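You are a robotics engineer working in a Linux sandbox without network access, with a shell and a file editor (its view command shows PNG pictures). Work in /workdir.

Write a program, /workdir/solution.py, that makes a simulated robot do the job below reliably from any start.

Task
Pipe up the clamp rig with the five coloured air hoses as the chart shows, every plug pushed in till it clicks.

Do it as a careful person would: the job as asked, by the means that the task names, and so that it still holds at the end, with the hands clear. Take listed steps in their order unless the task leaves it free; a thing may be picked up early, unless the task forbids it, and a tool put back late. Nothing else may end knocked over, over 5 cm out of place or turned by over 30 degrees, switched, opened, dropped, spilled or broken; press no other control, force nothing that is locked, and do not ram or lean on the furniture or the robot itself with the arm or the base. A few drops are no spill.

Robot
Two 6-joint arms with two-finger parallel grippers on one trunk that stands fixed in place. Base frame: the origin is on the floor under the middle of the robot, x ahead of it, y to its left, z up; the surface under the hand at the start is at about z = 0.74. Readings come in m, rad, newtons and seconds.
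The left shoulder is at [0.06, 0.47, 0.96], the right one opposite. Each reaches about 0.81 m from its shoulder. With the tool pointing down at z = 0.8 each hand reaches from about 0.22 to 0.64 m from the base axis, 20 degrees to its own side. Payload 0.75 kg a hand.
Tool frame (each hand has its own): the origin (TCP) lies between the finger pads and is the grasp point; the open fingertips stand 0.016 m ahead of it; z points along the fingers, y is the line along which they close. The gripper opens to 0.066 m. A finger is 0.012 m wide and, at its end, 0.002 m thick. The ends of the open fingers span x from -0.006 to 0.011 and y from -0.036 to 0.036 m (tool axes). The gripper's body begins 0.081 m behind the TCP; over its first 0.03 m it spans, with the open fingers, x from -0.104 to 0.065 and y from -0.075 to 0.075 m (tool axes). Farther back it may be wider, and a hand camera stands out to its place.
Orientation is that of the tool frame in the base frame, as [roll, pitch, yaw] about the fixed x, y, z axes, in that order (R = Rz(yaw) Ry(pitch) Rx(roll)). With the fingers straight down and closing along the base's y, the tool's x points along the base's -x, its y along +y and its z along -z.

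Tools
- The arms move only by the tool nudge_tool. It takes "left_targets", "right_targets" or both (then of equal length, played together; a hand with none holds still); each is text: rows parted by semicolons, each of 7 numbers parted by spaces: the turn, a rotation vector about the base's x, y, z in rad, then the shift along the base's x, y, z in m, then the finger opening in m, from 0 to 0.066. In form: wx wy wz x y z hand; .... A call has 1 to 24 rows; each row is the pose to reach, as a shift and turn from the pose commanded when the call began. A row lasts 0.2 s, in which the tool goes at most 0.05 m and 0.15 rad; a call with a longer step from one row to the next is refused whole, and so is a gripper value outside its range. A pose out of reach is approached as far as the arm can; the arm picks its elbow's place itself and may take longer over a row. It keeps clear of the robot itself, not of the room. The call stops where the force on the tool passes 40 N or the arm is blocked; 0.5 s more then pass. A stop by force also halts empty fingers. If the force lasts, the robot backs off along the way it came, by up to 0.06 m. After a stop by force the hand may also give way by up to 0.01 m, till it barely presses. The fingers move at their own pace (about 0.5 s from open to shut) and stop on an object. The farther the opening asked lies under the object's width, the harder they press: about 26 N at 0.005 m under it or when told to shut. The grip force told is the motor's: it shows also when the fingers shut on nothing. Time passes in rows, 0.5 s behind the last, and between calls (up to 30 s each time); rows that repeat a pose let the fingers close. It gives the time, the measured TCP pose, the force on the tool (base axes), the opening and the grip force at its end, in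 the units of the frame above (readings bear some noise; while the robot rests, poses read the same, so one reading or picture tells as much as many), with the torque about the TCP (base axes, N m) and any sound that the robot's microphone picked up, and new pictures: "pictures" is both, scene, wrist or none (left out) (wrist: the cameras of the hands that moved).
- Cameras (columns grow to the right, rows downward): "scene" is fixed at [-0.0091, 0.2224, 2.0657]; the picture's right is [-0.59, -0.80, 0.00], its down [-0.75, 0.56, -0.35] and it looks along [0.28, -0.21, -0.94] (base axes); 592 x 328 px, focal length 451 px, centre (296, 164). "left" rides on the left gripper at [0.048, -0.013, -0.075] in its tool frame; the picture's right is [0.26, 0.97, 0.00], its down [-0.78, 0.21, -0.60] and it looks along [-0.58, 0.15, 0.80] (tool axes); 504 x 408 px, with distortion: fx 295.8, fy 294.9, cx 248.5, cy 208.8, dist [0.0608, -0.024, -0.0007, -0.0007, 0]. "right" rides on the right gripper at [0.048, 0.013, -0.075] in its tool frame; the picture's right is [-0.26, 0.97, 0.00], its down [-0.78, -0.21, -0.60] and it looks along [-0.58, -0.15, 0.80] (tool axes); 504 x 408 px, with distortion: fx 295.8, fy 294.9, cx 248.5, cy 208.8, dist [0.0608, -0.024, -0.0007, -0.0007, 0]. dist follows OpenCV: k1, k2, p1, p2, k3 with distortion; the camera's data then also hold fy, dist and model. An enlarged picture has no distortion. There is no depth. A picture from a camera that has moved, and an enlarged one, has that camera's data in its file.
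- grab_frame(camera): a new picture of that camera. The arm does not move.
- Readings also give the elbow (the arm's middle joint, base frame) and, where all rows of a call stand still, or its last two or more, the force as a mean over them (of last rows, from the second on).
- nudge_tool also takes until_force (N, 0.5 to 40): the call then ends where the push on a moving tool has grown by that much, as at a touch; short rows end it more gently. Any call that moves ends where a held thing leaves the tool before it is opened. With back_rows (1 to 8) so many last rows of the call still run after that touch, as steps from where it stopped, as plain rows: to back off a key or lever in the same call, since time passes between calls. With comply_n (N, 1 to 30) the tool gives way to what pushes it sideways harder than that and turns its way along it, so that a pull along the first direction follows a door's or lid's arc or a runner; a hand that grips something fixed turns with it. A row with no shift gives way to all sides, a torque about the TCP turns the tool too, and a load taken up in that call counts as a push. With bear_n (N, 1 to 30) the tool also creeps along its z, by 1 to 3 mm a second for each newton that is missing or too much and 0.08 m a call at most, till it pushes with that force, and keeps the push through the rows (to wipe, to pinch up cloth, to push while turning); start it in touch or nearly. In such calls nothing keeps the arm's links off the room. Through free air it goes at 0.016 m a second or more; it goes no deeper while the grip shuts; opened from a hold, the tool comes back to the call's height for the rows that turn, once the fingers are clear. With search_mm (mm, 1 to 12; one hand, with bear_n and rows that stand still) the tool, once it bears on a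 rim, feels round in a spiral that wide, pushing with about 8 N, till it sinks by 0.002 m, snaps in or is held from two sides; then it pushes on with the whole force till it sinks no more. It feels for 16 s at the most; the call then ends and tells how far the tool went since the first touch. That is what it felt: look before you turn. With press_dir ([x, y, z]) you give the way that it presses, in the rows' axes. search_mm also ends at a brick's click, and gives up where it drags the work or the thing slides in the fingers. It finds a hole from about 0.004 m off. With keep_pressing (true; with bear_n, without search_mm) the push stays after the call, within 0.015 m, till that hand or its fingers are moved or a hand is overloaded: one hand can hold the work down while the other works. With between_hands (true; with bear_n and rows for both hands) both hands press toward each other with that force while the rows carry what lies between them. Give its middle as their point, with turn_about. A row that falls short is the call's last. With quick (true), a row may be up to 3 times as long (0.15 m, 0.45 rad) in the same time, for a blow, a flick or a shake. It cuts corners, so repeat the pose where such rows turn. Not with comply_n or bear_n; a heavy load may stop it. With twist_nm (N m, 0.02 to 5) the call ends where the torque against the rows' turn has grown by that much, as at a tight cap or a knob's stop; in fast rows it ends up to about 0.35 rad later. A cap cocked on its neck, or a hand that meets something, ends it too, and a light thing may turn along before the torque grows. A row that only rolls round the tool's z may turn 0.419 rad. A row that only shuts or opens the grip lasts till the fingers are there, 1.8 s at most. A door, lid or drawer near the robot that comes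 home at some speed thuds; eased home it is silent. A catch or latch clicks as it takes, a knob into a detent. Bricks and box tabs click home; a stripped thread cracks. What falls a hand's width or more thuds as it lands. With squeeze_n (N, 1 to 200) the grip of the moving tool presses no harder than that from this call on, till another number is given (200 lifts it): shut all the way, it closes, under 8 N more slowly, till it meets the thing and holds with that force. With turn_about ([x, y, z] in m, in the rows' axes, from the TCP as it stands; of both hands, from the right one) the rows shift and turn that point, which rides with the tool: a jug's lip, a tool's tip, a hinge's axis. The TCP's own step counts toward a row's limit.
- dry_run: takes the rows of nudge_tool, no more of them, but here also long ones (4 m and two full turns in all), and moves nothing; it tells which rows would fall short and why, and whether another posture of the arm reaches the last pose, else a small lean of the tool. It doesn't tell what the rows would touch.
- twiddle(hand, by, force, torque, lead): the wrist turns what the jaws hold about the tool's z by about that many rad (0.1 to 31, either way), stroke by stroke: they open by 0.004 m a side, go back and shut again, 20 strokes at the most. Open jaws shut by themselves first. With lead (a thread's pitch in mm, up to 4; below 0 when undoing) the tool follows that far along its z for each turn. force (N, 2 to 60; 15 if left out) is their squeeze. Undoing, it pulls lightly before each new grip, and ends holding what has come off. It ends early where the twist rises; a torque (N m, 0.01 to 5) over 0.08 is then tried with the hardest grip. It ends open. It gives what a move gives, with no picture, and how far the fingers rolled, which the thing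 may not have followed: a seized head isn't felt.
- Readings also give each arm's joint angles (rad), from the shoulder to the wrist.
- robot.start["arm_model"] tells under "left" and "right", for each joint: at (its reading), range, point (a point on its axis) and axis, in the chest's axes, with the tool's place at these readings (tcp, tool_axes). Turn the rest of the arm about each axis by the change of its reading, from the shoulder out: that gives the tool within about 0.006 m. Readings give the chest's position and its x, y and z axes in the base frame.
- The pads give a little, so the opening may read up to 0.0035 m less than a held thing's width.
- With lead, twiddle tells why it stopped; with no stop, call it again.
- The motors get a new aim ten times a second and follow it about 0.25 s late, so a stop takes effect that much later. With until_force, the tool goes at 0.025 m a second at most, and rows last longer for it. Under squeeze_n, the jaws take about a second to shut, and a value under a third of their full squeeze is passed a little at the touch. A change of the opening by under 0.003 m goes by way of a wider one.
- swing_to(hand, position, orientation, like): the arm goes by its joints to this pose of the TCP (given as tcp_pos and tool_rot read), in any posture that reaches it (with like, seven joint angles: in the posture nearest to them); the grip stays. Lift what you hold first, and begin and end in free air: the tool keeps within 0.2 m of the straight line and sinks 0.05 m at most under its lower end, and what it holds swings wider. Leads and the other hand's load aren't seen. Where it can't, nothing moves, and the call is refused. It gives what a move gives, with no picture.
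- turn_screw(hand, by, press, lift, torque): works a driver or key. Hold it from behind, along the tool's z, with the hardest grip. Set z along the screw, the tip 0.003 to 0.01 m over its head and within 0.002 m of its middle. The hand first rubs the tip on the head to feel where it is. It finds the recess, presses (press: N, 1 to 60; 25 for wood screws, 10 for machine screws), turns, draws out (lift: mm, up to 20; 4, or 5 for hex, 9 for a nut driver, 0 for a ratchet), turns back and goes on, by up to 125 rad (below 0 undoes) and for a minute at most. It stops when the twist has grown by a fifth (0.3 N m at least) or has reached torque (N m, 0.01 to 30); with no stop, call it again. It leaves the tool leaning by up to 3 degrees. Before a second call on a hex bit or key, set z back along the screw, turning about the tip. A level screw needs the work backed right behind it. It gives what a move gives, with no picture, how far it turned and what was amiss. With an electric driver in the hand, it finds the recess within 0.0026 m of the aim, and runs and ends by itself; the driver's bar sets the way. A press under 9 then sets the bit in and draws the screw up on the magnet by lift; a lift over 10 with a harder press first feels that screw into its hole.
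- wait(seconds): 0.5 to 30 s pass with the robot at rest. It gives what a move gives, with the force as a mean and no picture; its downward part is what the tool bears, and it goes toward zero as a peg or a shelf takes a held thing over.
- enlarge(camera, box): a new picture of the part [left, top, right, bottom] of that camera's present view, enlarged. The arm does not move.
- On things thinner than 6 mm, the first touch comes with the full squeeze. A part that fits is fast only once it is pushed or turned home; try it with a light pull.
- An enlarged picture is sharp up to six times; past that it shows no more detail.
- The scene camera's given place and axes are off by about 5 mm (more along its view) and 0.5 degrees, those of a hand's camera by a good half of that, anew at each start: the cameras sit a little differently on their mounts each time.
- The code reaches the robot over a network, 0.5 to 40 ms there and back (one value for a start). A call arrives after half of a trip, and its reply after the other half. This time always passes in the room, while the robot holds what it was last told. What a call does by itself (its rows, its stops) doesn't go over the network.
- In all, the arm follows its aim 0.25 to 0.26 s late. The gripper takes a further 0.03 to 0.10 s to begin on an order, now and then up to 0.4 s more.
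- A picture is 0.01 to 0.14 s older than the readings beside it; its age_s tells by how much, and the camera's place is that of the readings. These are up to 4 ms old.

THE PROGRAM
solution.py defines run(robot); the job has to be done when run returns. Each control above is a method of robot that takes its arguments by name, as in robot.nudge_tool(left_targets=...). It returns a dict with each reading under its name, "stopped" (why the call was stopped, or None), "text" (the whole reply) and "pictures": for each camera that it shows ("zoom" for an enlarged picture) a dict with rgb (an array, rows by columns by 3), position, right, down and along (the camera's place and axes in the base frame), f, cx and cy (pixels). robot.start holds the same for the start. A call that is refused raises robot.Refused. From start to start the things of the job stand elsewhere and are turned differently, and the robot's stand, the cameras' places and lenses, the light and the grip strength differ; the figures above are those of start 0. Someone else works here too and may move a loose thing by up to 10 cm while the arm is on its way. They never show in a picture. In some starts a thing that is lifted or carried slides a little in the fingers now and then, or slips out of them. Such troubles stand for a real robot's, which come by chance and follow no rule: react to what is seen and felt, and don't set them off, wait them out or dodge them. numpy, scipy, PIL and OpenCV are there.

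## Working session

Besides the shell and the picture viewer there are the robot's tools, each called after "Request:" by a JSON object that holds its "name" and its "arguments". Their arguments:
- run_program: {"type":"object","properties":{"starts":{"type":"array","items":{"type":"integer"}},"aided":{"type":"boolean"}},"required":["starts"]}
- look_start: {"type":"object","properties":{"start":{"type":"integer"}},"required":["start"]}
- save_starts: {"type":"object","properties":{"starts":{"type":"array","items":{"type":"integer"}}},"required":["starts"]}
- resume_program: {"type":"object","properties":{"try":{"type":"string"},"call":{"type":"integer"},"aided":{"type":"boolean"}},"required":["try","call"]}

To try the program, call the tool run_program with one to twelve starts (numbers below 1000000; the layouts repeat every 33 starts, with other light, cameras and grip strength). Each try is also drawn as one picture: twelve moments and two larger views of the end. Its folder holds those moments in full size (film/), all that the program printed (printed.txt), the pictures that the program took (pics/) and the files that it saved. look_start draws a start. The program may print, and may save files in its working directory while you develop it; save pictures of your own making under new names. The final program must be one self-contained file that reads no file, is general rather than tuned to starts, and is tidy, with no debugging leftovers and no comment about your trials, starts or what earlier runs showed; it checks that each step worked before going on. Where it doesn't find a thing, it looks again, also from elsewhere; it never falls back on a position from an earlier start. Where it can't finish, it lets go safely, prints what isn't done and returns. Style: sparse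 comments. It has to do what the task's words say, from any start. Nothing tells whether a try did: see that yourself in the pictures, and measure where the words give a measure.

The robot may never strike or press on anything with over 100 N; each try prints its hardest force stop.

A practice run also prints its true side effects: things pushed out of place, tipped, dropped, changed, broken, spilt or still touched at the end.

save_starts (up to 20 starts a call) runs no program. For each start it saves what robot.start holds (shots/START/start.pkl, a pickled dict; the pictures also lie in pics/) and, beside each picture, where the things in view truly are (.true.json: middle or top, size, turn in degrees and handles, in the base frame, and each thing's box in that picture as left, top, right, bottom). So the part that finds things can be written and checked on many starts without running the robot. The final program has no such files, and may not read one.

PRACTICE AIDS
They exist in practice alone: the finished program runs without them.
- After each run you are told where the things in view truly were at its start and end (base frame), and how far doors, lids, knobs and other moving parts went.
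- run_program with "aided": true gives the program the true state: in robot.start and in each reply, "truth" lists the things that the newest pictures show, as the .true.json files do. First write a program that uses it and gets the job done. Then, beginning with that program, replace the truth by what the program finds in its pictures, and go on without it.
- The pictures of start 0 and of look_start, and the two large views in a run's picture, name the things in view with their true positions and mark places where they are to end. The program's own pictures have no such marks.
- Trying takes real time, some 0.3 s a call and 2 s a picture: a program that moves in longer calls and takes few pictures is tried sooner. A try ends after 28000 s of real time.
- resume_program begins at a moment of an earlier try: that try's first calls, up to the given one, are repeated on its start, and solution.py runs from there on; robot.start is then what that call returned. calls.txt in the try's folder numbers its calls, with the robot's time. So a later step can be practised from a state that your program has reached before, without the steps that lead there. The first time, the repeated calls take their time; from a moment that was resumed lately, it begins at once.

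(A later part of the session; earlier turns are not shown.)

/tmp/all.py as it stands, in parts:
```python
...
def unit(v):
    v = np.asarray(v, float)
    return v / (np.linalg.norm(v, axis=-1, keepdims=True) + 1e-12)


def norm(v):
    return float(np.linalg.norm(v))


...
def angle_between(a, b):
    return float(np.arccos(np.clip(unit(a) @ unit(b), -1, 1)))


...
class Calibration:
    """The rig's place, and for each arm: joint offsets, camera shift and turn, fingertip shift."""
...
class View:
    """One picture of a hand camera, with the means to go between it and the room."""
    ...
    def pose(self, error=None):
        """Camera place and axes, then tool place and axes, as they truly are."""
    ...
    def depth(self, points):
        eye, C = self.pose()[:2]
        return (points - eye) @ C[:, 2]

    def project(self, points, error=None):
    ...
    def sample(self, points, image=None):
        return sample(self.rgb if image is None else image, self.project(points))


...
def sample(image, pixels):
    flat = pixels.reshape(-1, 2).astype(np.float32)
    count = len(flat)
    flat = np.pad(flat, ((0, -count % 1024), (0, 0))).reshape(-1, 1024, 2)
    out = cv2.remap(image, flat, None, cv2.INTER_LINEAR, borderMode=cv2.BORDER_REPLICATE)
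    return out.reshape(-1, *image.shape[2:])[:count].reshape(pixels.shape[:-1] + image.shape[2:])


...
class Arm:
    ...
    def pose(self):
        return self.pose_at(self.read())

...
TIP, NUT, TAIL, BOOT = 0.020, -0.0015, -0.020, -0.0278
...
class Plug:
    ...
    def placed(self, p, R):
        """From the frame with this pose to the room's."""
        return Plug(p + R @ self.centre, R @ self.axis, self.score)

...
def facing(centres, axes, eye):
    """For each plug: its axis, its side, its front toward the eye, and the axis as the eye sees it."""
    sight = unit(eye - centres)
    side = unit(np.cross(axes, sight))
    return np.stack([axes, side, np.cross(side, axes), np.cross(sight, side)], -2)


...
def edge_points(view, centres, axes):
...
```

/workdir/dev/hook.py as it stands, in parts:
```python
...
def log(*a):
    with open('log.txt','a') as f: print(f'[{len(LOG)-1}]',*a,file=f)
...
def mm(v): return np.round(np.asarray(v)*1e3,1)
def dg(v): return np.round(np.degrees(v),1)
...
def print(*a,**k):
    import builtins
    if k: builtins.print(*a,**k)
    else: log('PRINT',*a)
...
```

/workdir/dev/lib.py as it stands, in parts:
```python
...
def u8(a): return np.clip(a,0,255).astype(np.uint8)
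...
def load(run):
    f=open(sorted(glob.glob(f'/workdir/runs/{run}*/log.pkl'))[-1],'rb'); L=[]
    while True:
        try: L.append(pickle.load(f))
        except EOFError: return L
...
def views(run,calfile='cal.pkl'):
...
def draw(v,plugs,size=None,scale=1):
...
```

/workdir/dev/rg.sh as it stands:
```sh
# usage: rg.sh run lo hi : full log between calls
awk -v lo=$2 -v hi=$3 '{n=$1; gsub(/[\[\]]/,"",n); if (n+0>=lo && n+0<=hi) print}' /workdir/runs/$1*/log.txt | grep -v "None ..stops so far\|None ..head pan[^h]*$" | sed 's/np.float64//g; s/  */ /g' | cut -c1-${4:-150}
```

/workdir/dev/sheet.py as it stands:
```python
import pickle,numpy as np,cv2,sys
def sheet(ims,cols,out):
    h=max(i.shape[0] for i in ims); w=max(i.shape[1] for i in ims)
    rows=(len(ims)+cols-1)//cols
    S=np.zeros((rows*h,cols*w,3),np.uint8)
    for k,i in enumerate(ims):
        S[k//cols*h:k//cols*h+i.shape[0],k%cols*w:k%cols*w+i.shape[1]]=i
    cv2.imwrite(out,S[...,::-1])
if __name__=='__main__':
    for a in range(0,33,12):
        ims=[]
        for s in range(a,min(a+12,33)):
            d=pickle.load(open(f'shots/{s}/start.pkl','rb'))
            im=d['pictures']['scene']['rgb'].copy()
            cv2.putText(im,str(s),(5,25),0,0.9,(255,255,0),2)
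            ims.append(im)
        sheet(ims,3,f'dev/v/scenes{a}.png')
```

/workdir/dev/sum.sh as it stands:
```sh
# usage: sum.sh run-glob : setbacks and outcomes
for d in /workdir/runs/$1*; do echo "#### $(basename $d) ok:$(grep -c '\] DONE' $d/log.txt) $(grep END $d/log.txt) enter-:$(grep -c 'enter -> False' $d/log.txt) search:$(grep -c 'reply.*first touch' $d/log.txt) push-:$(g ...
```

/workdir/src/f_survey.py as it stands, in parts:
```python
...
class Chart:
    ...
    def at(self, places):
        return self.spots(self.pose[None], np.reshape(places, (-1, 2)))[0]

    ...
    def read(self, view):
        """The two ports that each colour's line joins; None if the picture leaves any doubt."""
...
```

```bash
cd /workdir; rm -rf src_033; cp -r src src_033; sh dev/sum.sh 033 130
```

```text
#### 033_start34 ok:5 [524] END 864.5 enter-:0 search:0 push-:0
[78] red hose: something is in the way to the red plug
#### 033_start35 ok:5 [601] END 1063.6 enter-:2 search:0 push-:0
[59] red hose: the plug in the right hand is not held
[119] red hose:  row 6 (right hand): the held thing left the tool; the commanded pose is now the measured one
#### 033_start36 ok:5 [769] END 1371.9 enter-:4 search:0 push-:1
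[63] red hose: the plug in the right hand is not held
[66] red hose:  row 1 (right hand): the held thing left the tool; the commanded pose is now the measured one
[434] green hose: the plug in the left hand hangs its hose so that the far plug can't be gripped
[608] white hose: the plug in the left hand has to be laid down better
[739] white hose: the plug in the left hand didn't click into port D
#### 033_start38 ok:10 [1606] END 3129.6 enter-:23 search:0 push-:0
3 [414] yellow hose: the yellow plug didn't go into port A
7 [637] yellow hose: no loose yellow plug was found that can be gripped
[893] FAILED yellow 1560.4 [[0.468, -0.029, 0.771], [0.517, -0.085, 0.8]]
10 [1133] yellow hose: no loose yellow plug was found that can be gripped
[1514] FAILED yellow 2918.0 [[0.468, -0.029, 0.771], [0.517, -0.085, 0.8]]
2 [1565] yellow hose: no loose yellow plug was found that can be gripped
[1605] ENOUGH
#### 033_start40 ok:5 [605] END 994.3 enter-:5 search:0 push-:0
#### 033_start42 ok:5 [573] END 1054.8 enter-:1 search:0 push-:0
[477] white hose: the plug in the right hand is not held
#### 033_start46 ok:5 [568] END 964.1 enter-:2 search:0 push-:0
[225] yellow hose:  row 8 (right hand): the held thing left the tool; the commanded pose is now the measured one
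#### 033_start47 ok:5 [506] END 844.7 enter-:1 search:0 push-:0
#### 033_start48 ok:5 [547] END 880.6 enter-:4 search:0 push-:0
#### 033_start49 ok:5 [517] END 879.0 enter-:0 search:0 push-:0
[77] red hose: something is in the way to the red plug
#### 033_start50 ok:5 [566] END 923.5 enter-:2 search:0 push-:0
#### 033_start51 ok:5 [603] END 998.1 enter-:4 search:0 push-:0
[271] yellow hose: the plug in the right hand is not held
[274] yellow hose:  row 1 (right hand): the held thing left the tool; the commanded pose is now the measured one
```

```bash
cd /workdir && sh dev/rg.sh 033_start38 255 645 150 | grep -v "tip \[.*F \[\|head pan\|tip run\|find yellow\|viewpoints\|refind\|cost None" | head -100
```

```text
[258] DONE blue 407.2 [[0.41, -0.017, 0.8], [0.518, -0.037, 0.8]]
[258] == ('fetch', ['yellow', ['2', 'A']]) t 407.2 cpu 82
[262] take right side [-0.1 0.01 0.99] 50.0
[270] close_in [0.9 3.3 0.4] [ 0. -0. 1. 1. -1. 0.]
[274] close_in [-0.1 0.9 -0.4] [ 0. -0. 1. 0. -1. -0.]
[275] took tip [26.4 -0. 31.1] slant 49.9 y -0.0 s=0.00 w=13.2 F 32.0
[277] held right tip [25.8 0.2 30.2] slant 50.1 y -0.3 s=0.82 w=13.2 | [ 432.6 -442.7 775.2] tilt 89 az 175 s=0.82 err [ 0.6 -0.7 -0.8] ttilt 91
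[278] == ('hand_over', ['yellow', ['2', 'A']]) t 441.5 cpu 95
[281] held right tip [25.9 0.2 30. ] slant 50.6 y 0.2 s=0.74 w=13.2 | [ 229.2 -151.4 1132.6] tilt 59 az 179 s=0.74 err [-0.8 -0.4 1.6] ttilt 61
[285] hanging [ 331.8 -190.2 909.4] tilt 14 az -163 s=0.65 err [-1.2 -1.2 0.4] ttilt 14
[285] cost 0.59
[285] take left side [-0.62 0.78 0.09] 56.0
[292] close_in [ 0.2 0.6 -0.1] [-0. 1. -1. 0. 1. -0.]
[293] took tip [27.5 -0. 23.9] slant 54.5 y -0.0 s=0.00 w=14.4 F 32.6
[295] held left tip [27.4 -0.2 24. ] slant 54.9 y 0.5 s=0.70 w=13.4 | [238.5 -69.8 977.9] tilt 13 az -159 s=0.70 err [-1.5 0.2 1.9] ttilt 14
[295] == ('insert', ['yellow', ['2', 'A']]) t 483.7 cpu 111
[295] share [('right', '2', (-114.9)), ('left', 'A', (148.8))]
[298] held right tip [26.2 0.4 29.6] slant 51.5 y 0.6 s=0.73 w=13.2 | [516.2 -87.3 833.4] tilt 2 az -129 s=0.73 err [-2.8 -2.3 0.4] ttilt 3
[300] socket [-1. -0.7 -0.2]
[307] enter -> True 2 [-0.7 0.1 -5.2] [-4.3, -0.3, 7.0] 7
[311] reply nudge_tool None ['heard: snap']
[312] push -> True 2 [ -0.9 -1.6 -12. ] [-8.4, -3.9, 15.3] 5
[316] == ('insert', ['yellow', ['A']]) t 514.7 cpu 114
[316] share [('left', 'A', (148.8))]
[319] held left tip [25.8 0.2 26.1] slant 50.9 y 0.7 s=0.68 w=13.3 | [410.2 37.7 835.3] tilt 4 az -24 s=0.68 err [ 0.2 -1.3 1.3] ttilt 3
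[321] held left tip [25.8 0.2 26.2] slant 50.8 y 0.7 s=0.69 w=13.3 | [409.6 37.5 833.8] tilt 0 az 35 s=0.69 err [-0.4 -1.5 0.8] ttilt 7
[323] socket [-0.5 -0.3 1.3]
[331] enter -> False A [-0.2 -0.4 -0.6] [2.5, -2.9, 11.9] 8
[334] held left tip [25.8 0.1 26.2] slant 50.9 y 0.7 s=0.71 w=13.4 | [409.3 33.2 841.5] tilt 1 az -68 s=0.71 err [ 0.3 -1.8 0.5] ttilt 7
[336] socket [-0.2 0.1 0. ]
[344] enter -> False A [-0.4 -0.1 -0.9] [2.0, -2.3, 10.8] 8
[347] held left tip [25.9 0.1 26.2] slant 50.9 y 0.5 s=0.70 w=13.4 | [410.5 35.4 840.2] tilt 0 az -91 s=0.70 err [ 0.5 -1.6 1.2] ttilt 7
[349] socket [ 0.4 -0. 0.1]
[358] enter -> False A [-0.4 0.1 -0.7] [1.2, 0.1, 10.7] 9
[361] held left tip [25.9 0.1 26.2] slant 51.1 y 0.6 s=0.69 w=13.4 | [409.8 35.2 840.3] tilt 0 az -40 s=0.69 err [-0.2 -1.8 1.3] ttilt 7
[363] socket [-0.2 0.1 -0.1]
[371] enter -> False A [ 0.4 -0.3 -0.9] [3.8, -0.7, 12.1] 8
[374] held left tip [25.9 0.1 26.2] slant 51.4 y 0.6 s=0.71 w=13.4 | [408.7 33.1 839.5] tilt 1 az -106 s=0.71 err [-0.3 -1.9 1.5] ttilt 7
[376] socket [ 0. -0.2 0. ]
[389] enter -> False A [ 0.7 -0.5 -1.1] [4.3, -3.3, 12.2] 13
[392] held left tip [25.9 0.2 26.2] slant 51.2 y 0.7 s=0.69 w=13.4 | [408.4 36.4 838. ] tilt 0 az 47 s=0.69 err [ 0.4 -1.6 1. ] ttilt 7
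[394] socket [-0. 0.2 -0.1]
[402] enter -> False A [ 0.7 0.4 -1.3] [5.0, -3.8, 10.3] 8
[405] held left tip [25.8 0.1 26.4] slant 50.8 y 0.7 s=0.70 w=13.4 | [409.5 32.7 841.4] tilt 1 az -62 s=0.70 err [ 0.5 -1.3 1.4] ttilt 6
[407] socket [-0.2 -0.1 -0.1]
[413] enter -> False A [-0.3 0.8 -0.5] [3.6, -2.7, 11.2] 6
[414] PRINT yellow hose: the yellow plug didn't go into port A
[414] == ('recover', "the yellow plug didn't go into port A") t 631.0 cpu 127
[414] == ('insert', ['yellow', ['A']]) t 631.0 cpu 127
[414] share [('left', 'A', (153.8))]
[417] held left tip [25.9 0.1 26.4] slant 50.9 y 0.7 s=0.71 w=13.4 | [408.4 37. 837.6] tilt 0 az -101 s=0.71 err [ 0.4 -1. 0.6] ttilt 7
[419] socket [-0.7 -0.2 1. ]
[425] enter -> False A [-0.1 0.4 -0.7] [3.7, -4.0, 11.7] 6
[428] held left tip [25.9 0.2 26.4] slant 50.8 y 0.7 s=0.70 w=13.4 | [408.9 33. 841.4] tilt 1 az -66 s=0.70 err [-0.1 -2. 1.4] ttilt 6
[430] socket [ 0.1 -0. 0.2]
[437] enter -> False A [-0.6 0.4 -1. ] [2.7, -0.6, 11.9] 7
[440] held left tip [25.9 0.2 26.4] slant 50.9 y 0.7 s=0.71 w=13.4 | [410. 35.5 839.8] tilt 0 az -99 s=0.71 err [ 0. -1.5 0.8] ttilt 7
[442] socket [-0. -0.1 -0. ]
[448] enter -> False A [-0.2 0.7 -0.6] [2.6, -1.2, 12.3] 6
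[451] held left tip [25.9 0.2 26.4] slant 50.9 y 0.7 s=0.72 w=13.4 | [408.9 34. 841.7] tilt 1 az -83 s=0.72 err [-0.1 -1. 0.7] ttilt 7
[453] socket [-0.2 0. 0.1]
[462] enter -> False A [-0.3 -0.5 -0.8] [3.0, -0.1, 13.6] 9
[465] held left tip [25.9 0.2 26.4] slant 51.0 y 0.7 s=0.71 w=13.4 | [407.3 32.8 840. ] tilt 0 az -67 s=0.71 err [ 0.3 -1.2 1. ] ttilt 7
[467] socket [ 0.2 0. -0.1]
[474] enter -> False A [-0.4 -0.1 -0.8] [3.2, -2.1, 11.8] 7
[477] held left tip [25.9 0.2 26.4] slant 51.1 y 0.7 s=0.71 w=13.4 | [409.6 34.4 842.2] tilt 1 az -63 s=0.71 err [ 0.6 -1.6 1.2] ttilt 6
[479] socket [-0.1 -0. 0. ]
[485] enter -> False A [ 0.7 0.1 -1.5] [5.3, -3.6, 9.9] 6
[488] held left tip [25.9 0.2 26.4] slant 51.0 y 0.7 s=0.72 w=13.4 | [411. 33.2 840.2] tilt 1 az -65 s=0.72 err [-0. -0.8 1.2] ttilt 6
[490] socket [ 0. 0.1 -0.1]
[500] enter -> False A [-0.4 0.6 -0.4] [1.7, -2.5, 11.2] 10
[501] PRINT yellow hose: the yellow plug didn't go into port A
[501] == ('recover', "the yellow plug didn't go into port A") t 731.2 cpu 138
[501] == ('insert', ['yellow', ['A']]) t 731.2 cpu 138
[501] share [('left', 'A', (153.8))]
[504] held left tip [25.9 0.2 26.4] slant 51.2 y 0.7 s=0.70 w=13.4 | [409.5 37.1 837.2] tilt 0 az -107 s=0.70 err [ 0.5 -1.9 1.2] ttilt 7
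[506] socket [-0.7 -0.3 1. ]
[514] enter -> False A [-0.3 0.5 -0.5] [2.3, 0.2, 12.7] 8
[517] held left tip [25.9 0.1 26.4] slant 51.2 y 0.7 s=0.70 w=13.4 | [409.6 32.4 842.7] tilt 1 az -65 s=0.70 err [-0.4 -1.6 0.7] ttilt 6
[519] socket [-0.1 0.1 0.2]
[526] enter -> False A [-0.3 0.7 -0.9] [1.9, -1.5, 12.7] 7
[529] held left tip [25.9 0.2 26.4] slant 51.2 y 0.7 s=0.71 w=13.4 | [409.5 34.5 839.5] tilt 1 az -91 s=0.71 err [-0.5 -1.5 1.5] ttilt 7
[531] socket [ 0.3 -0.2 0.2]
[539] enter -> False A [-0.1 0.1 -0.9] [3.0, -1.8, 12.8] 8
[542] held left tip [26. 0.2 26.3] slant 51.4 y 0.7 s=0.70 w=13.4 | [409.3 32.8 842. ] tilt 1 az -75 s=0.70 err [ 0.3 -1.2 1. ] ttilt 7
[544] socket [-0.1 0.2 -0.3]
[550] enter -> False A [ 0.1 0.4 -0.7] [4.4, -3.9, 11.9] 6
[553] held left tip [26. 0.2 26.3] slant 51.4 y 0.7 s=0.72 w=13.4 | [408.7 34.1 840. ] tilt 1 az -72 s=0.72 err [-0.3 -1.9 1. ] ttilt 7
[555] socket [-0.1 -0.1 0.3]
[563] enter -> False A [-1. 0.6 -1. ] [2.4, -1.7, 11.9] 8
[566] held left tip [26. 0.2 26.3] slant 51.5 y 0.7 s=0.72 w=13.4 | [408.8 34.3 841. ] tilt 1 az -99 s=0.72 err [-0.2 -1.7 1. ] ttilt 7
[568] socket [ 0.1 -0. -0.2]
[577] enter -> False A [-0.4 -0.3 -1.1] [5.4, -5.1, 10.4] 9
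[580] held left tip [25.9 0.2 26.4] slant 51.1 y 0.7 s=0.71 w=13.4 | [409.1 33.6 840.2] tilt 1 az -56 s=0.71 err [ 0.1 -1.4 1.2] ttilt 6
[582] socket [-0.2 0. -0.1]
[590] enter -> False A [-0.3 -0.4 -0.6] [3.4, -4.5, 12.8] 8
[591] PRINT yellow hose: the yellow plug didn't go into port A
[591] == ('recover', "the yellow plug didn't go into port A") t 832.1 cpu 149
[591] put_down left 13.4
[591] standing 10 [324.2 -33.8 746. ]
```

```bash
cd /workdir && cat > dev/t80.py <<'E'
exec(open('/workdir/dev/lib.py').read())
import re
ims=[]
for run,col,calls in (('033_start38','yellow',(295,319,321,347)),('032_start62','white',(608,657,671,673))):
    L,cal,V=views(run); txt=open(f'/workdir/runs/{run}/log.txt').read()
    for n in calls:
        m=re.search(rf'\[{n}\]\s+held \w+ tip \[(.*?)\] slant (\S+) y (\S+)',txt); tip=np.array(m[1].split(),float)/1e3; s=np.radians(float(m[2])); ax=unit([np.sin(s),np.radians(float(m[3])),np.cos(s)])
        v=V[n]; p,R=v.pose()[2:]; pl=Plug(tip-TIP*ax,ax).placed(p,R)
        print(n,[t for t in v.truth if t['name']==col+' hose plug'])
        ims.append(draw(v,[pl])[::1,::1])
sheet([cv2.resize(i,None,fx=.8,fy=.8,interpolation=cv2.INTER_AREA) for i in ims],4,'/workdir/dev/v/s.png')
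E
python3 dev/t80.py | cut -c1-420 | head -4
```

```text
295 [{'name': 'yellow hose plug', 'centre': [0.24, -0.07, 0.976], 'size': [0.015, 0.017, 0.04], 'yaw': 87.0, 'tilt': 14, 'foot_top_z': [0.955, 0.998]}, {'name': 'yellow hose plug', 'centre': [0.228, -0.152, 1.137], 'size': [0.015, 0.017, 0.04], 'yaw': 3.0, 'tilt': 61, 'foot_top_z': [1.12, 1.153]}]
319 [{'name': 'yellow hose plug', 'centre': [0.41, 0.039, 0.834], 'size': [0.015, 0.017, 0.04], 'yaw': 105.0, 'tilt': 3, 'foot_top_z': [0.814, 0.855]}, {'name': 'yellow hose plug', 'centre': [0.518, -0.084, 0.8], 'size': [0.015, 0.017, 0.04], 'yaw': 67.0, 'tilt': 2, 'foot_top_z': [0.78, 0.821]}]
321 [{'name': 'yellow hose plug', 'centre': [0.41, 0.039, 0.833], 'size': [0.015, 0.017, 0.04], 'yaw': 106.0, 'tilt': 7, 'foot_top_z': [0.811, 0.854]}, {'name': 'yellow hose plug', 'centre': [0.518, -0.084, 0.8], 'size': [0.015, 0.017, 0.04], 'yaw': 67.0, 'tilt': 2, 'foot_top_z': [0.78, 0.821]}]
347 [{'name': 'yellow hose plug', 'centre': [0.41, 0.037, 0.839], 'size': [0.015, 0.017, 0.04], 'yaw': 106.0, 'tilt': 7, 'foot_top_z': [0.818, 0.861]}, {'name': 'yellow hose plug', 'centre': [0.518, -0.084, 0.8], 'size': [0.015, 0.017, 0.04], 'yaw': 67.0, 'tilt': 2, 'foot_top_z': [0.78, 0.821]}]
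```

View /workdir/dev/v/s.png

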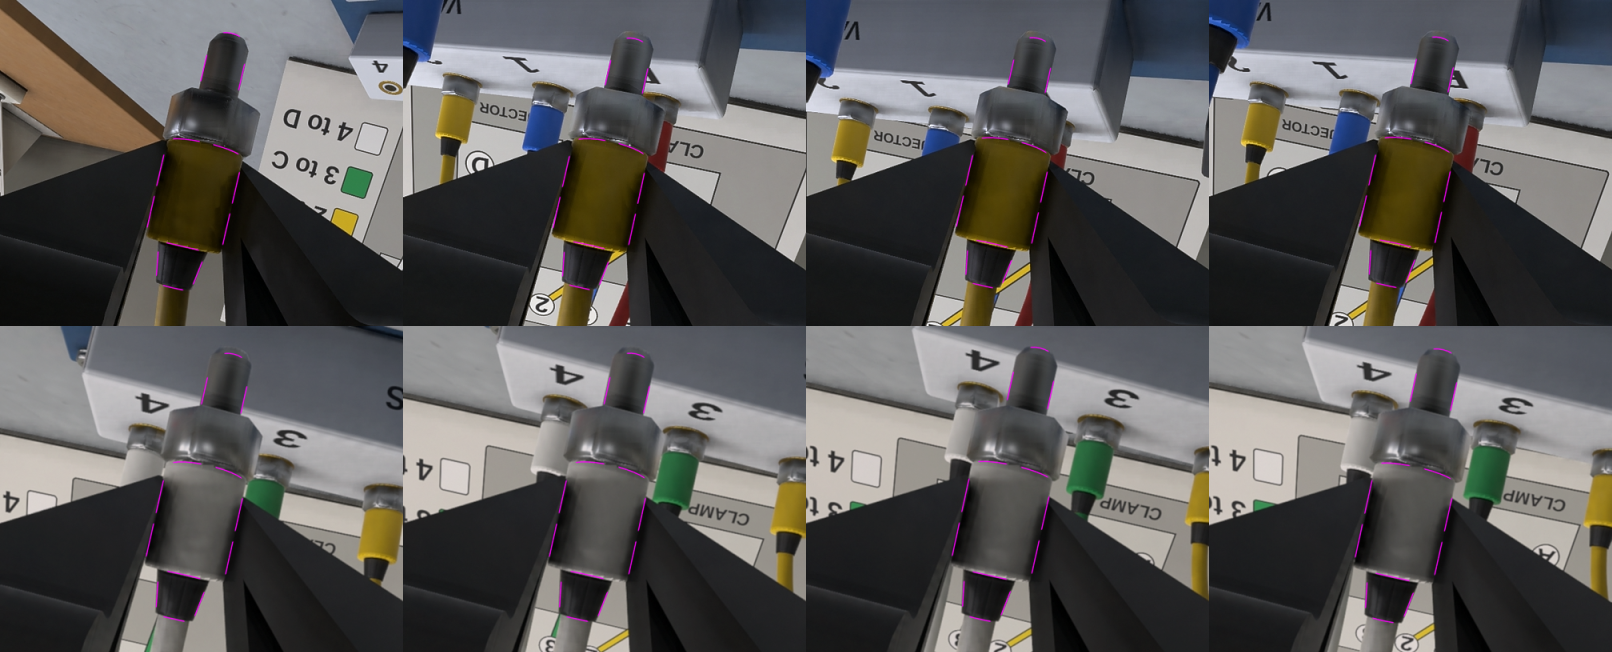

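```bash
cd /workdir && cat > dev/t81.py <<'E'
exec(open('/workdir/dev/lib.py').read())
import re
D=[]
for d in sorted(glob.glob('/workdir/runs/03[123]_*')):
    run=os.path.basename(d); L,cal,V=views(run); col=None; prev={}; mode=None; lines=open(d+'/log.txt').read().split('\n'); seen=collections.Counter() if 0 else {}
    for i,l in enumerate(lines):
        if (m:=re.search(r"== \('(\w+)', \['(\w+)'",l)): mode,col=m[1],m[2]; key=l[:8]
        m=re.search(r'\[(\d+)\]\s+(held|took) (?:(\w+) )?tip \[(.*?)\] slant (\S+) y (\S+) s=(\S+)',l)
        if re.search(r' take (\w+)',l): hand=re.search(r' take (\w+)',l)[1]
        if not m: continue
        tip=np.array(m[4].split(),float)/1e3; s=np.radians(float(m[5])); ax=unit([np.sin(s),np.radians(float(m[6])),np.cos(s)]); h=m[3] or hand
        if m[2]=='held' and int(m[1]) in V:
            v=V[int(m[1])]; p,R=v.pose()[2:]; pl=Plug(tip-TIP*ax,ax).placed(p,R)
            T=[t for t in v.truth if t['name']==col+' hose plug']
            seen[key]=seen.get(key,0)+1
            if T and seen[key]<=3:
                t=min(T,key=lambda t:norm(pl.centre-t['centre']))
                nxt=next((x for x in lines[i+1:] if 'enter ->' in x or ' held ' in x or '==' in x),'')
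                v.rgb=u8(v.rgb); v.tones=None
                D.append(dict(run=run,n=int(m[1]),col=col,mode=mode,hand=h,prev=prev[h],held=(tip-TIP*ax,ax),truth=t,enter=None if 'enter ->' not in nxt else 'True' in nxt,
                    view={k:x for k,x in v.__dict__.items() if k not in('cal','truth')},error=cal.error))
        prev[h]=(tip-TIP*ax,ax)
pickle.dump(D,open('/workdir/dev/held2.pkl','wb')); print(len(D))
E
python3 dev/t81.py; ls -la dev/held2.pkl; df -h /workdir | tail -1
cat > dev/hl.py <<'E'
exec(open('/workdir/dev/lib.py').read())
D=pickle.load(open('/workdir/dev/held2.pkl','rb'))
def mkview(d):
    v=View.__new__(View); v.__dict__=dict(d['view']); v.rgb=v.rgb.astype(np.float32); v.cal=Calibration(); v.cal.error=d['error']; v.key=None; return v
def tilt(v,h): return np.degrees(np.arccos(-(v.pose()[3]@h.axis)[2]))
E
cat > dev/t82.py <<'E'
exec(open('/workdir/dev/hl.py').read())
rows=[]
for d in D:
    v=mkview(d); t=tilt(v,Plug(*d['held']))
    if d['mode']=='insert' and d['enter'] is not None: rows.append((t,d['truth']['tilt'],d['enter'],d['run'],d['n']))
a=np.array([r[:3] for r in rows],float); print(len(a))
for k in range(0,9):
    m=(a[:,1]==k)&(a[:,0]<1.5); print(k,m.sum(),a[m,2].mean() if m.any() else '')
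print([(r[3][1:3]+r[3][9:],r[4],r[1],r[2]) for r in rows if r[0]<1.5 and r[1]>=4])
E
python3 dev/t82.py
```

```text
1064
-rw-r--r-- 1 agent agent 657721190 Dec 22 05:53 dev/held2.pkl
/dev/vda        252G   17G   65G  21% /
379
0 3 1.0
1 46 0.8478260869565217
2 139 0.8776978417266187
3 88 0.875
4 9 0.5555555555555556
5 5 0.6
6 4 0.0
7 9 0.0
8 0 
[('3131', 212, 7, False), ('3131', 224, 6, False), ('3145', 229, 4, True), ('3157', 402, 4, False), ('3262', 619, 4, False), ('3262', 633, 5, False), ('3266', 376, 4, True), ('3276', 401, 5, True), ('3292', 369, 4, False), ('3292', 382, 4, True), ('3297', 213, 5, True), ('3335', 367, 4, True), ('3335', 449, 5, False), ('3336', 680, 7, False), ('3338', 321, 7, False), ('3338', 334, 7, False), ('3338', 417, 7, False), ('3338', 428, 6, False), ('3338', 440, 7, False), ('3338', 504, 7, False), ('3338', 517, 6, False), ('3338', 529, 7, False), ('3340', 499, 6, False), ('3340', 515, 5, True), ('3342', 363, 4, True), ('3348', 369, 4, False), ('3348', 486, 7, False)]
```

```bash
cd /workdir && cat > dev/t83.py <<'E'
exec(open('/workdir/dev/hl.py').read())
bad=[('031_start31',212),('032_start62',633),('033_start36',680),('033_start38',334),('033_start40',499),('033_start48',486),('033_start35',449),('032_start76',401)]
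sel=[d for d in D if (d['run'],d['n']) in bad]
good=[d for d in D if d['mode']=='insert' and d['enter'] and d['truth']['tilt']<=1][::4][:12]
ims=[]
for d in sel+good:
    v=mkview(d); p,R=v.pose()[2:]; pl=Plug(*d['held']).placed(p,R); B=facing(pl.centre[None],pl.axis[None],v.eye)[0]
    c=v.project(pl.at(0.017)); S=5; h=30
    M=np.array([[S,0,h*S-S*c[0]],[0,S,h*S-S*c[1]]]); im=cv2.warpAffine(u8(v.rgb*1.3),M,(2*h*S,2*h*S),flags=cv2.INTER_CUBIC)
    P=v.project(edge_points(v,pl.centre[None],pl.axis[None])[0][0])
    for s in P[[6,7,12]]:
        for q in s: cv2.circle(im,tuple(np.round(q@M[:,:2].T+M[:,2]).astype(int)),1,(255,0,255),-1)
    cv2.putText(im,f"{d['run'][-2:]}:{d['n']} t{d['truth']['tilt']} {dg(angle_between(pl.axis,pl.at(TIP)-v.eye)):.0f}",(4,290),0,.6,(255,255,0),2); ims.append(im)
sheet(ims,5,'/workdir/dev/v/s.png'); print(v.depth(pl.at(TIP))/v.f[0])
E
python3 dev/t83.py
```

```text
0.0001388292305040036
```

View /workdir/dev/v/s.png

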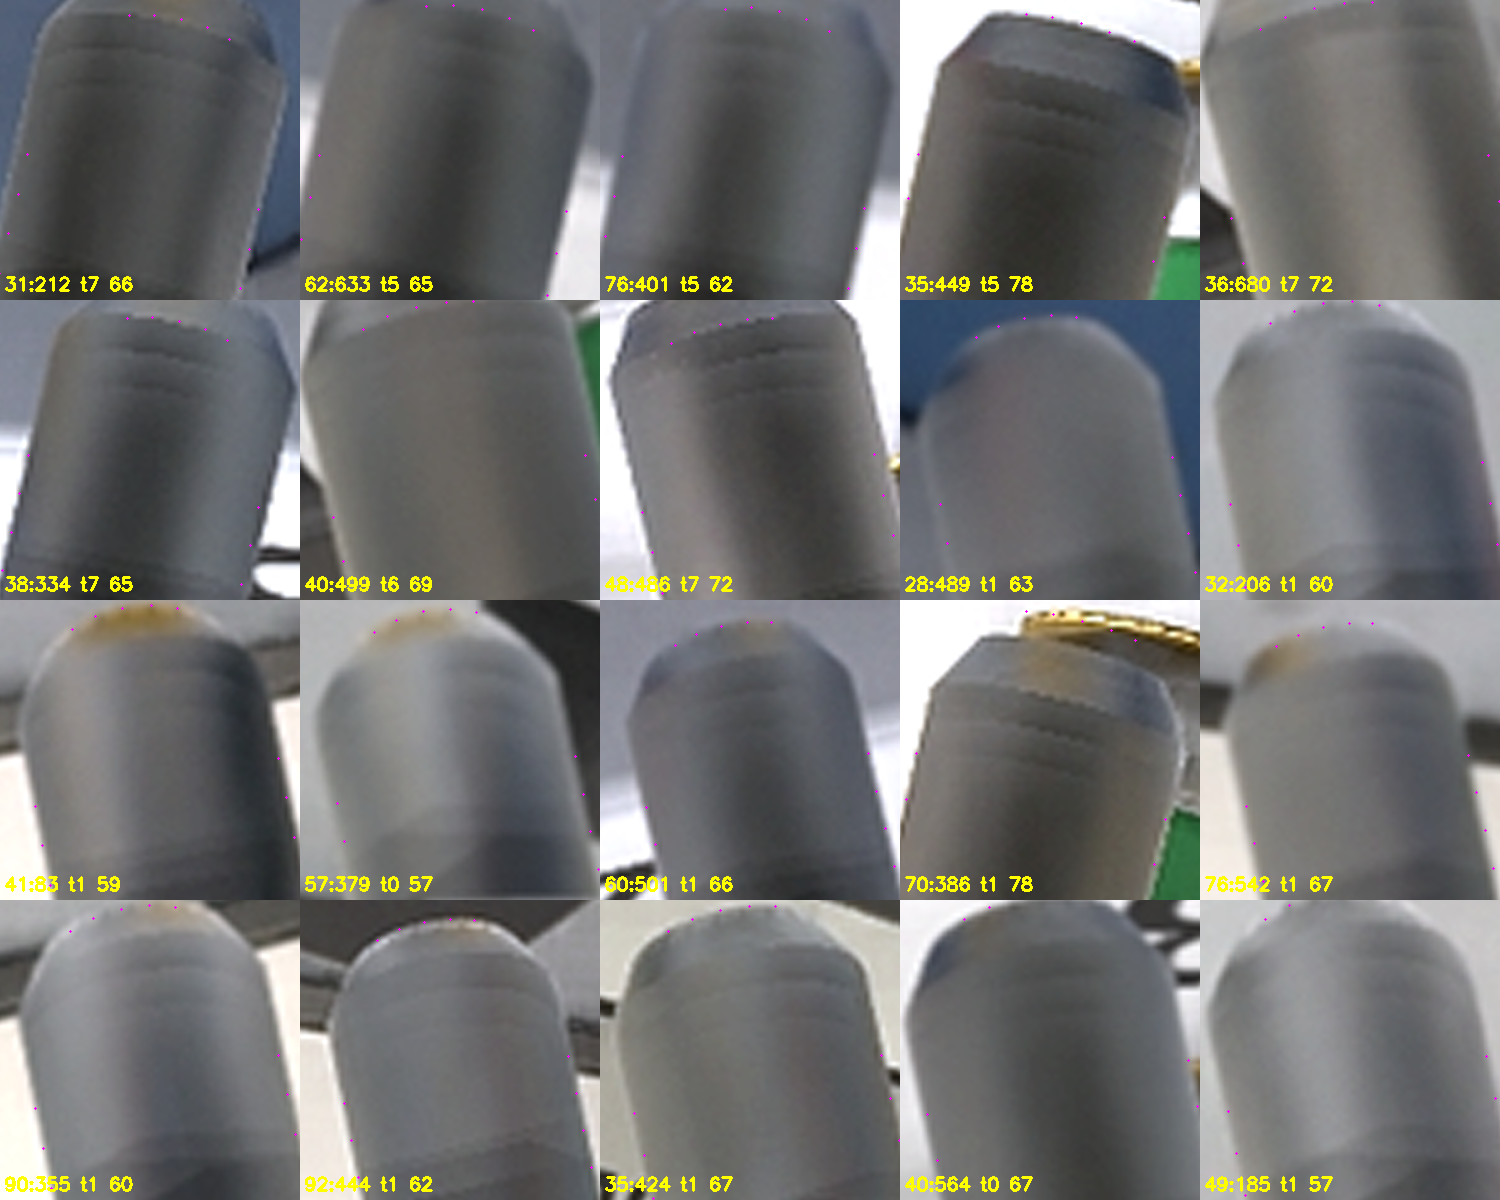

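```bash
cd /workdir && cat > dev/t84.py <<'E'
exec(open('/workdir/dev/hl.py').read())
# mean gradient pictures in plug coordinates, and a template fit of the chamfer's size
def template(c,r1,r0,a0=0.45):
    k=np.linspace(0,1,5)[:,None]; P=[];N=[]
    for t,r in ((TIP,r1),(TIP-c,r0)):
        for lo in (0.6,1.25,1.9):
            a=lo+k*0.65; P.append(np.c_[0*k+t,r*np.cos(a),r*np.sin(a),0*k]); N.append(np.c_[0*k,0.5*np.cos(a),0*k,np.sin(a)])
    for s in (-1,1):
        kk=0.15+0.7*k; r=r0+(r1-r0)*kk
        P.append(np.c_[TIP-c+c*kk,s*r*np.cos(a0),r*np.sin(a0),0*k]); N.append(0*k+[0,s*.7,0,.7])
    return np.array(P),unit(np.array(N))
def match(v,pl,P,N,offs,spread=0.0002):
    B=facing(pl.centre[None],pl.axis[None],v.eye)[0]
    pts=pl.centre+P@B+offs[:,None,None,None]*B[3]; n=N@B
    i,o=(v.sample(pts+w*spread*n).mean(2) for w in (-1,1))
    return np.linalg.norm((i-o)/(np.maximum(i,o).max(-1,keepdims=True)+25),axis=-1)
if __name__=='__main__':
    sel=[d for d in D if d['mode']=='insert' and d['enter'] is not None][::3]
    V=[(v:=mkview(d),Plug(*d['held']).placed(*v.pose()[2:])) for d in sel]
    offs=np.arange(-15,16)*1e-4
    for c in (0.001,0.0012,0.0014,0.0016):
      for r1 in (0.0022,0.0025,0.0028):
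        print(c,r1,[round(np.mean([np.tanh(5*match(v,pl,*template(c,r1,r0),offs)).mean(1).max() for v,pl in V]),3) for r0 in (0.0035,0.00365,0.0038,0.004)])
E
python3 dev/t84.py
```

```text
0.001 0.0022 [np.float32(0.839), np.float32(0.835), np.float32(0.827), np.float32(0.809)]
0.001 0.0025 [np.float32(0.811), np.float32(0.815), np.float32(0.807), np.float32(0.8)]
0.001 0.0028 [np.float32(0.782), np.float32(0.795), np.float32(0.792), np.float32(0.769)]
0.0012 0.0022 [np.float32(0.81), np.float32(0.816), np.float32(0.811), np.float32(0.802)]
0.0012 0.0025 [np.float32(0.785), np.float32(0.799), np.float32(0.8), np.float32(0.782)]
0.0012 0.0028 [np.float32(0.772), np.float32(0.788), np.float32(0.793), np.float32(0.78)]
0.0014 0.0022 [np.float32(0.784), np.float32(0.798), np.float32(0.802), np.float32(0.788)]
0.0014 0.0025 [np.float32(0.768), np.float32(0.789), np.float32(0.797), np.float32(0.791)]
0.0014 0.0028 [np.float32(0.763), np.float32(0.785), np.float32(0.804), np.float32(0.806)]
0.0016 0.0022 [np.float32(0.761), np.float32(0.786), np.float32(0.799), np.float32(0.796)]
0.0016 0.0025 [np.float32(0.758), np.float32(0.783), np.float32(0.802), np.float32(0.81)]
0.0016 0.0028 [np.float32(0.741), np.float32(0.763), np.float32(0.793), np.float32(0.815)]
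```

```bash
cd /workdir && cat > dev/t85.py <<'E'
__name__='x'
exec(open('/workdir/dev/t84.py').read())
from scipy.optimize import minimize
sel=[d for d in D if d['mode']=='insert' and d['enter'] is not None][::9]
out=[];ims=[]
for d in sel:
    v=mkview(d); pl=Plug(*d['held']).placed(*v.pose()[2:]); B=facing(pl.centre[None],pl.axis[None],v.eye)[0]
    best=(0,)
    offs=np.arange(-15,16)*1e-4
    for c,r1,r0,lat in itertools.product((0.0006,0.0008,0.001,0.0012,0.0014),(0.0018,0.002,0.0022,0.0024,0.0026,0.0028),(0.0035,0.00365,0.0038),(-1e-4,0,1e-4)):
        s=np.sqrt(match(v,Plug(pl.centre+lat*B[1],pl.axis),*template(c,r1,r0),offs,0.00013)).mean(1)
        if s.max()>best[0]: best=(s.max(),c,r1,r0,lat,offs[s.argmax()])
    out.append(best+(dg(angle_between(pl.axis,pl.at(TIP)-v.eye))/1e3,))
    if len(ims)<15:
        c=v.project(pl.at(0.019)); S=4; h=37
        M=np.array([[S,0,h*S-S*c[0]],[0,S,h*S-S*c[1]]]); im=cv2.warpAffine(u8(v.rgb*1.3),M,(2*h*S,2*h*S),flags=cv2.INTER_CUBIC)
        P=template(*best[1:4])[0]; Q=v.project(pl.centre+best[4]*B[1]+best[5]*B[3]+P@B)
        for q in Q.reshape(-1,2): cv2.circle(im,tuple(np.round(q@M[:,:2].T+M[:,2]).astype(int)),1,(255,0,255),-1)
        cv2.putText(im,f"{mm(best[1:4])}",(4,285),0,.5,(255,255,0),2); ims.append(im)
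o=np.array(out); o[:,1:]*=1e3; print(np.median(o,0)); print(o[np.argsort(-o[:,0])[:14]])
sheet(ims,5,'/workdir/dev/v/s.png')
E
python3 dev/t85.py
```

```text
[ 0.5525  0.8     2.4     3.5     0.      0.     64.1   ]
[[ 0.8959  0.8     2.2     3.5     0.1     0.1    61.4   ]
 [ 0.8861  0.6     2.      3.8    -0.1     0.2    74.8   ]
 [ 0.8677  0.8     2.2     3.5     0.      0.1    64.1   ]
 [ 0.8561  0.6     1.8     3.5     0.      0.2    76.    ]
 [ 0.8439  0.8     2.2     3.5    -0.1     0.1    61.5   ]
 [ 0.807   0.8     2.4     3.5    -0.1     0.1    60.7   ]
 [ 0.7666  1.4     2.6     3.65    0.     -1.3    67.5   ]
 [ 0.7596  0.6     2.4     3.5     0.      0.     64.2   ]
 [ 0.7563  0.8     2.6     3.5     0.     -0.1    53.7   ]
 [ 0.7507  0.8     2.2     3.5     0.      0.2    62.7   ]
 [ 0.6914  0.6     2.4     3.5    -0.1     0.1    66.    ]
 [ 0.6464  1.      1.8     3.5     0.      0.4    62.8   ]
 [ 0.6388  1.2     1.8     3.8     0.1     0.4    65.    ]
 [ 0.6378  0.8     2.      3.5     0.1    -0.1    69.9   ]]
```

View /workdir/dev/v/s.png

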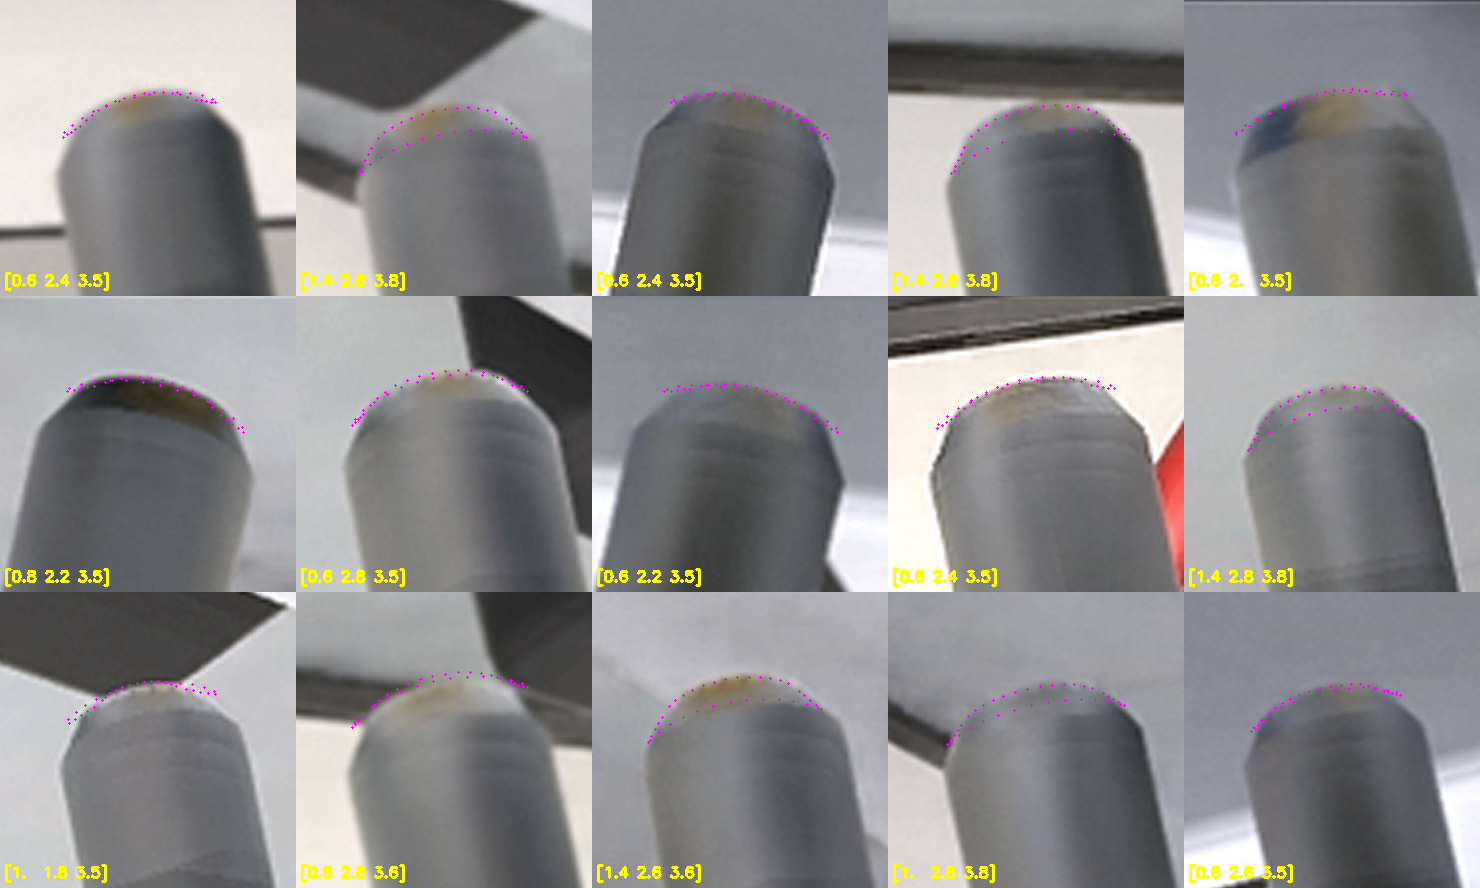

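```bash
cd /workdir && sed -i 's/(0.0006,0.0008,0.001,0.0012,0.0014),(0.0018,0.002,0.0022,0.0024,0.0026,0.0028),(0.0035,0.00365,0.0038)/(0.0016,0.0018,0.002,0.0022),(0.0022,0.0024,0.0026,0.0028,0.003),(0.00365,0.0038,0.00395)/' dev/t85.py && python3 dev/t85.py
```

```text
[ 0.536  1.6    2.6    3.95   0.    -0.1   64.1  ]
[[ 0.793   1.6     2.6     3.65    0.     -0.1    61.4   ]
 [ 0.7738  1.6     2.4     3.8     0.     -1.2    67.5   ]
 [ 0.7553  1.6     2.6     3.95    0.     -0.1    64.1   ]
 [ 0.7142  1.6     2.4     3.8     0.      0.     61.5   ]
 [ 0.697   1.6     2.8     3.95   -0.1    -0.1    76.    ]
 [ 0.694   1.6     2.2     3.95    0.      0.2    53.7   ]
 [ 0.6844  1.6     2.8     3.65    0.     -0.1    64.2   ]
 [ 0.6799  1.8     2.6     3.8    -0.1    -0.1    60.7   ]
 [ 0.6741  1.8     2.6     3.95    0.1     0.     74.8   ]
 [ 0.6463  1.8     2.6     3.95   -0.1     0.     66.    ]
 [ 0.6456  1.6     3.      3.95    0.     -0.3    62.7   ]
 [ 0.6248  2.      2.2     3.8     0.      0.2    62.8   ]
 [ 0.602   1.6     2.8     3.95   -0.1    -0.2    64.1   ]
 [ 0.5939  1.6     2.6     3.95    0.1    -0.7    64.2   ]]
```

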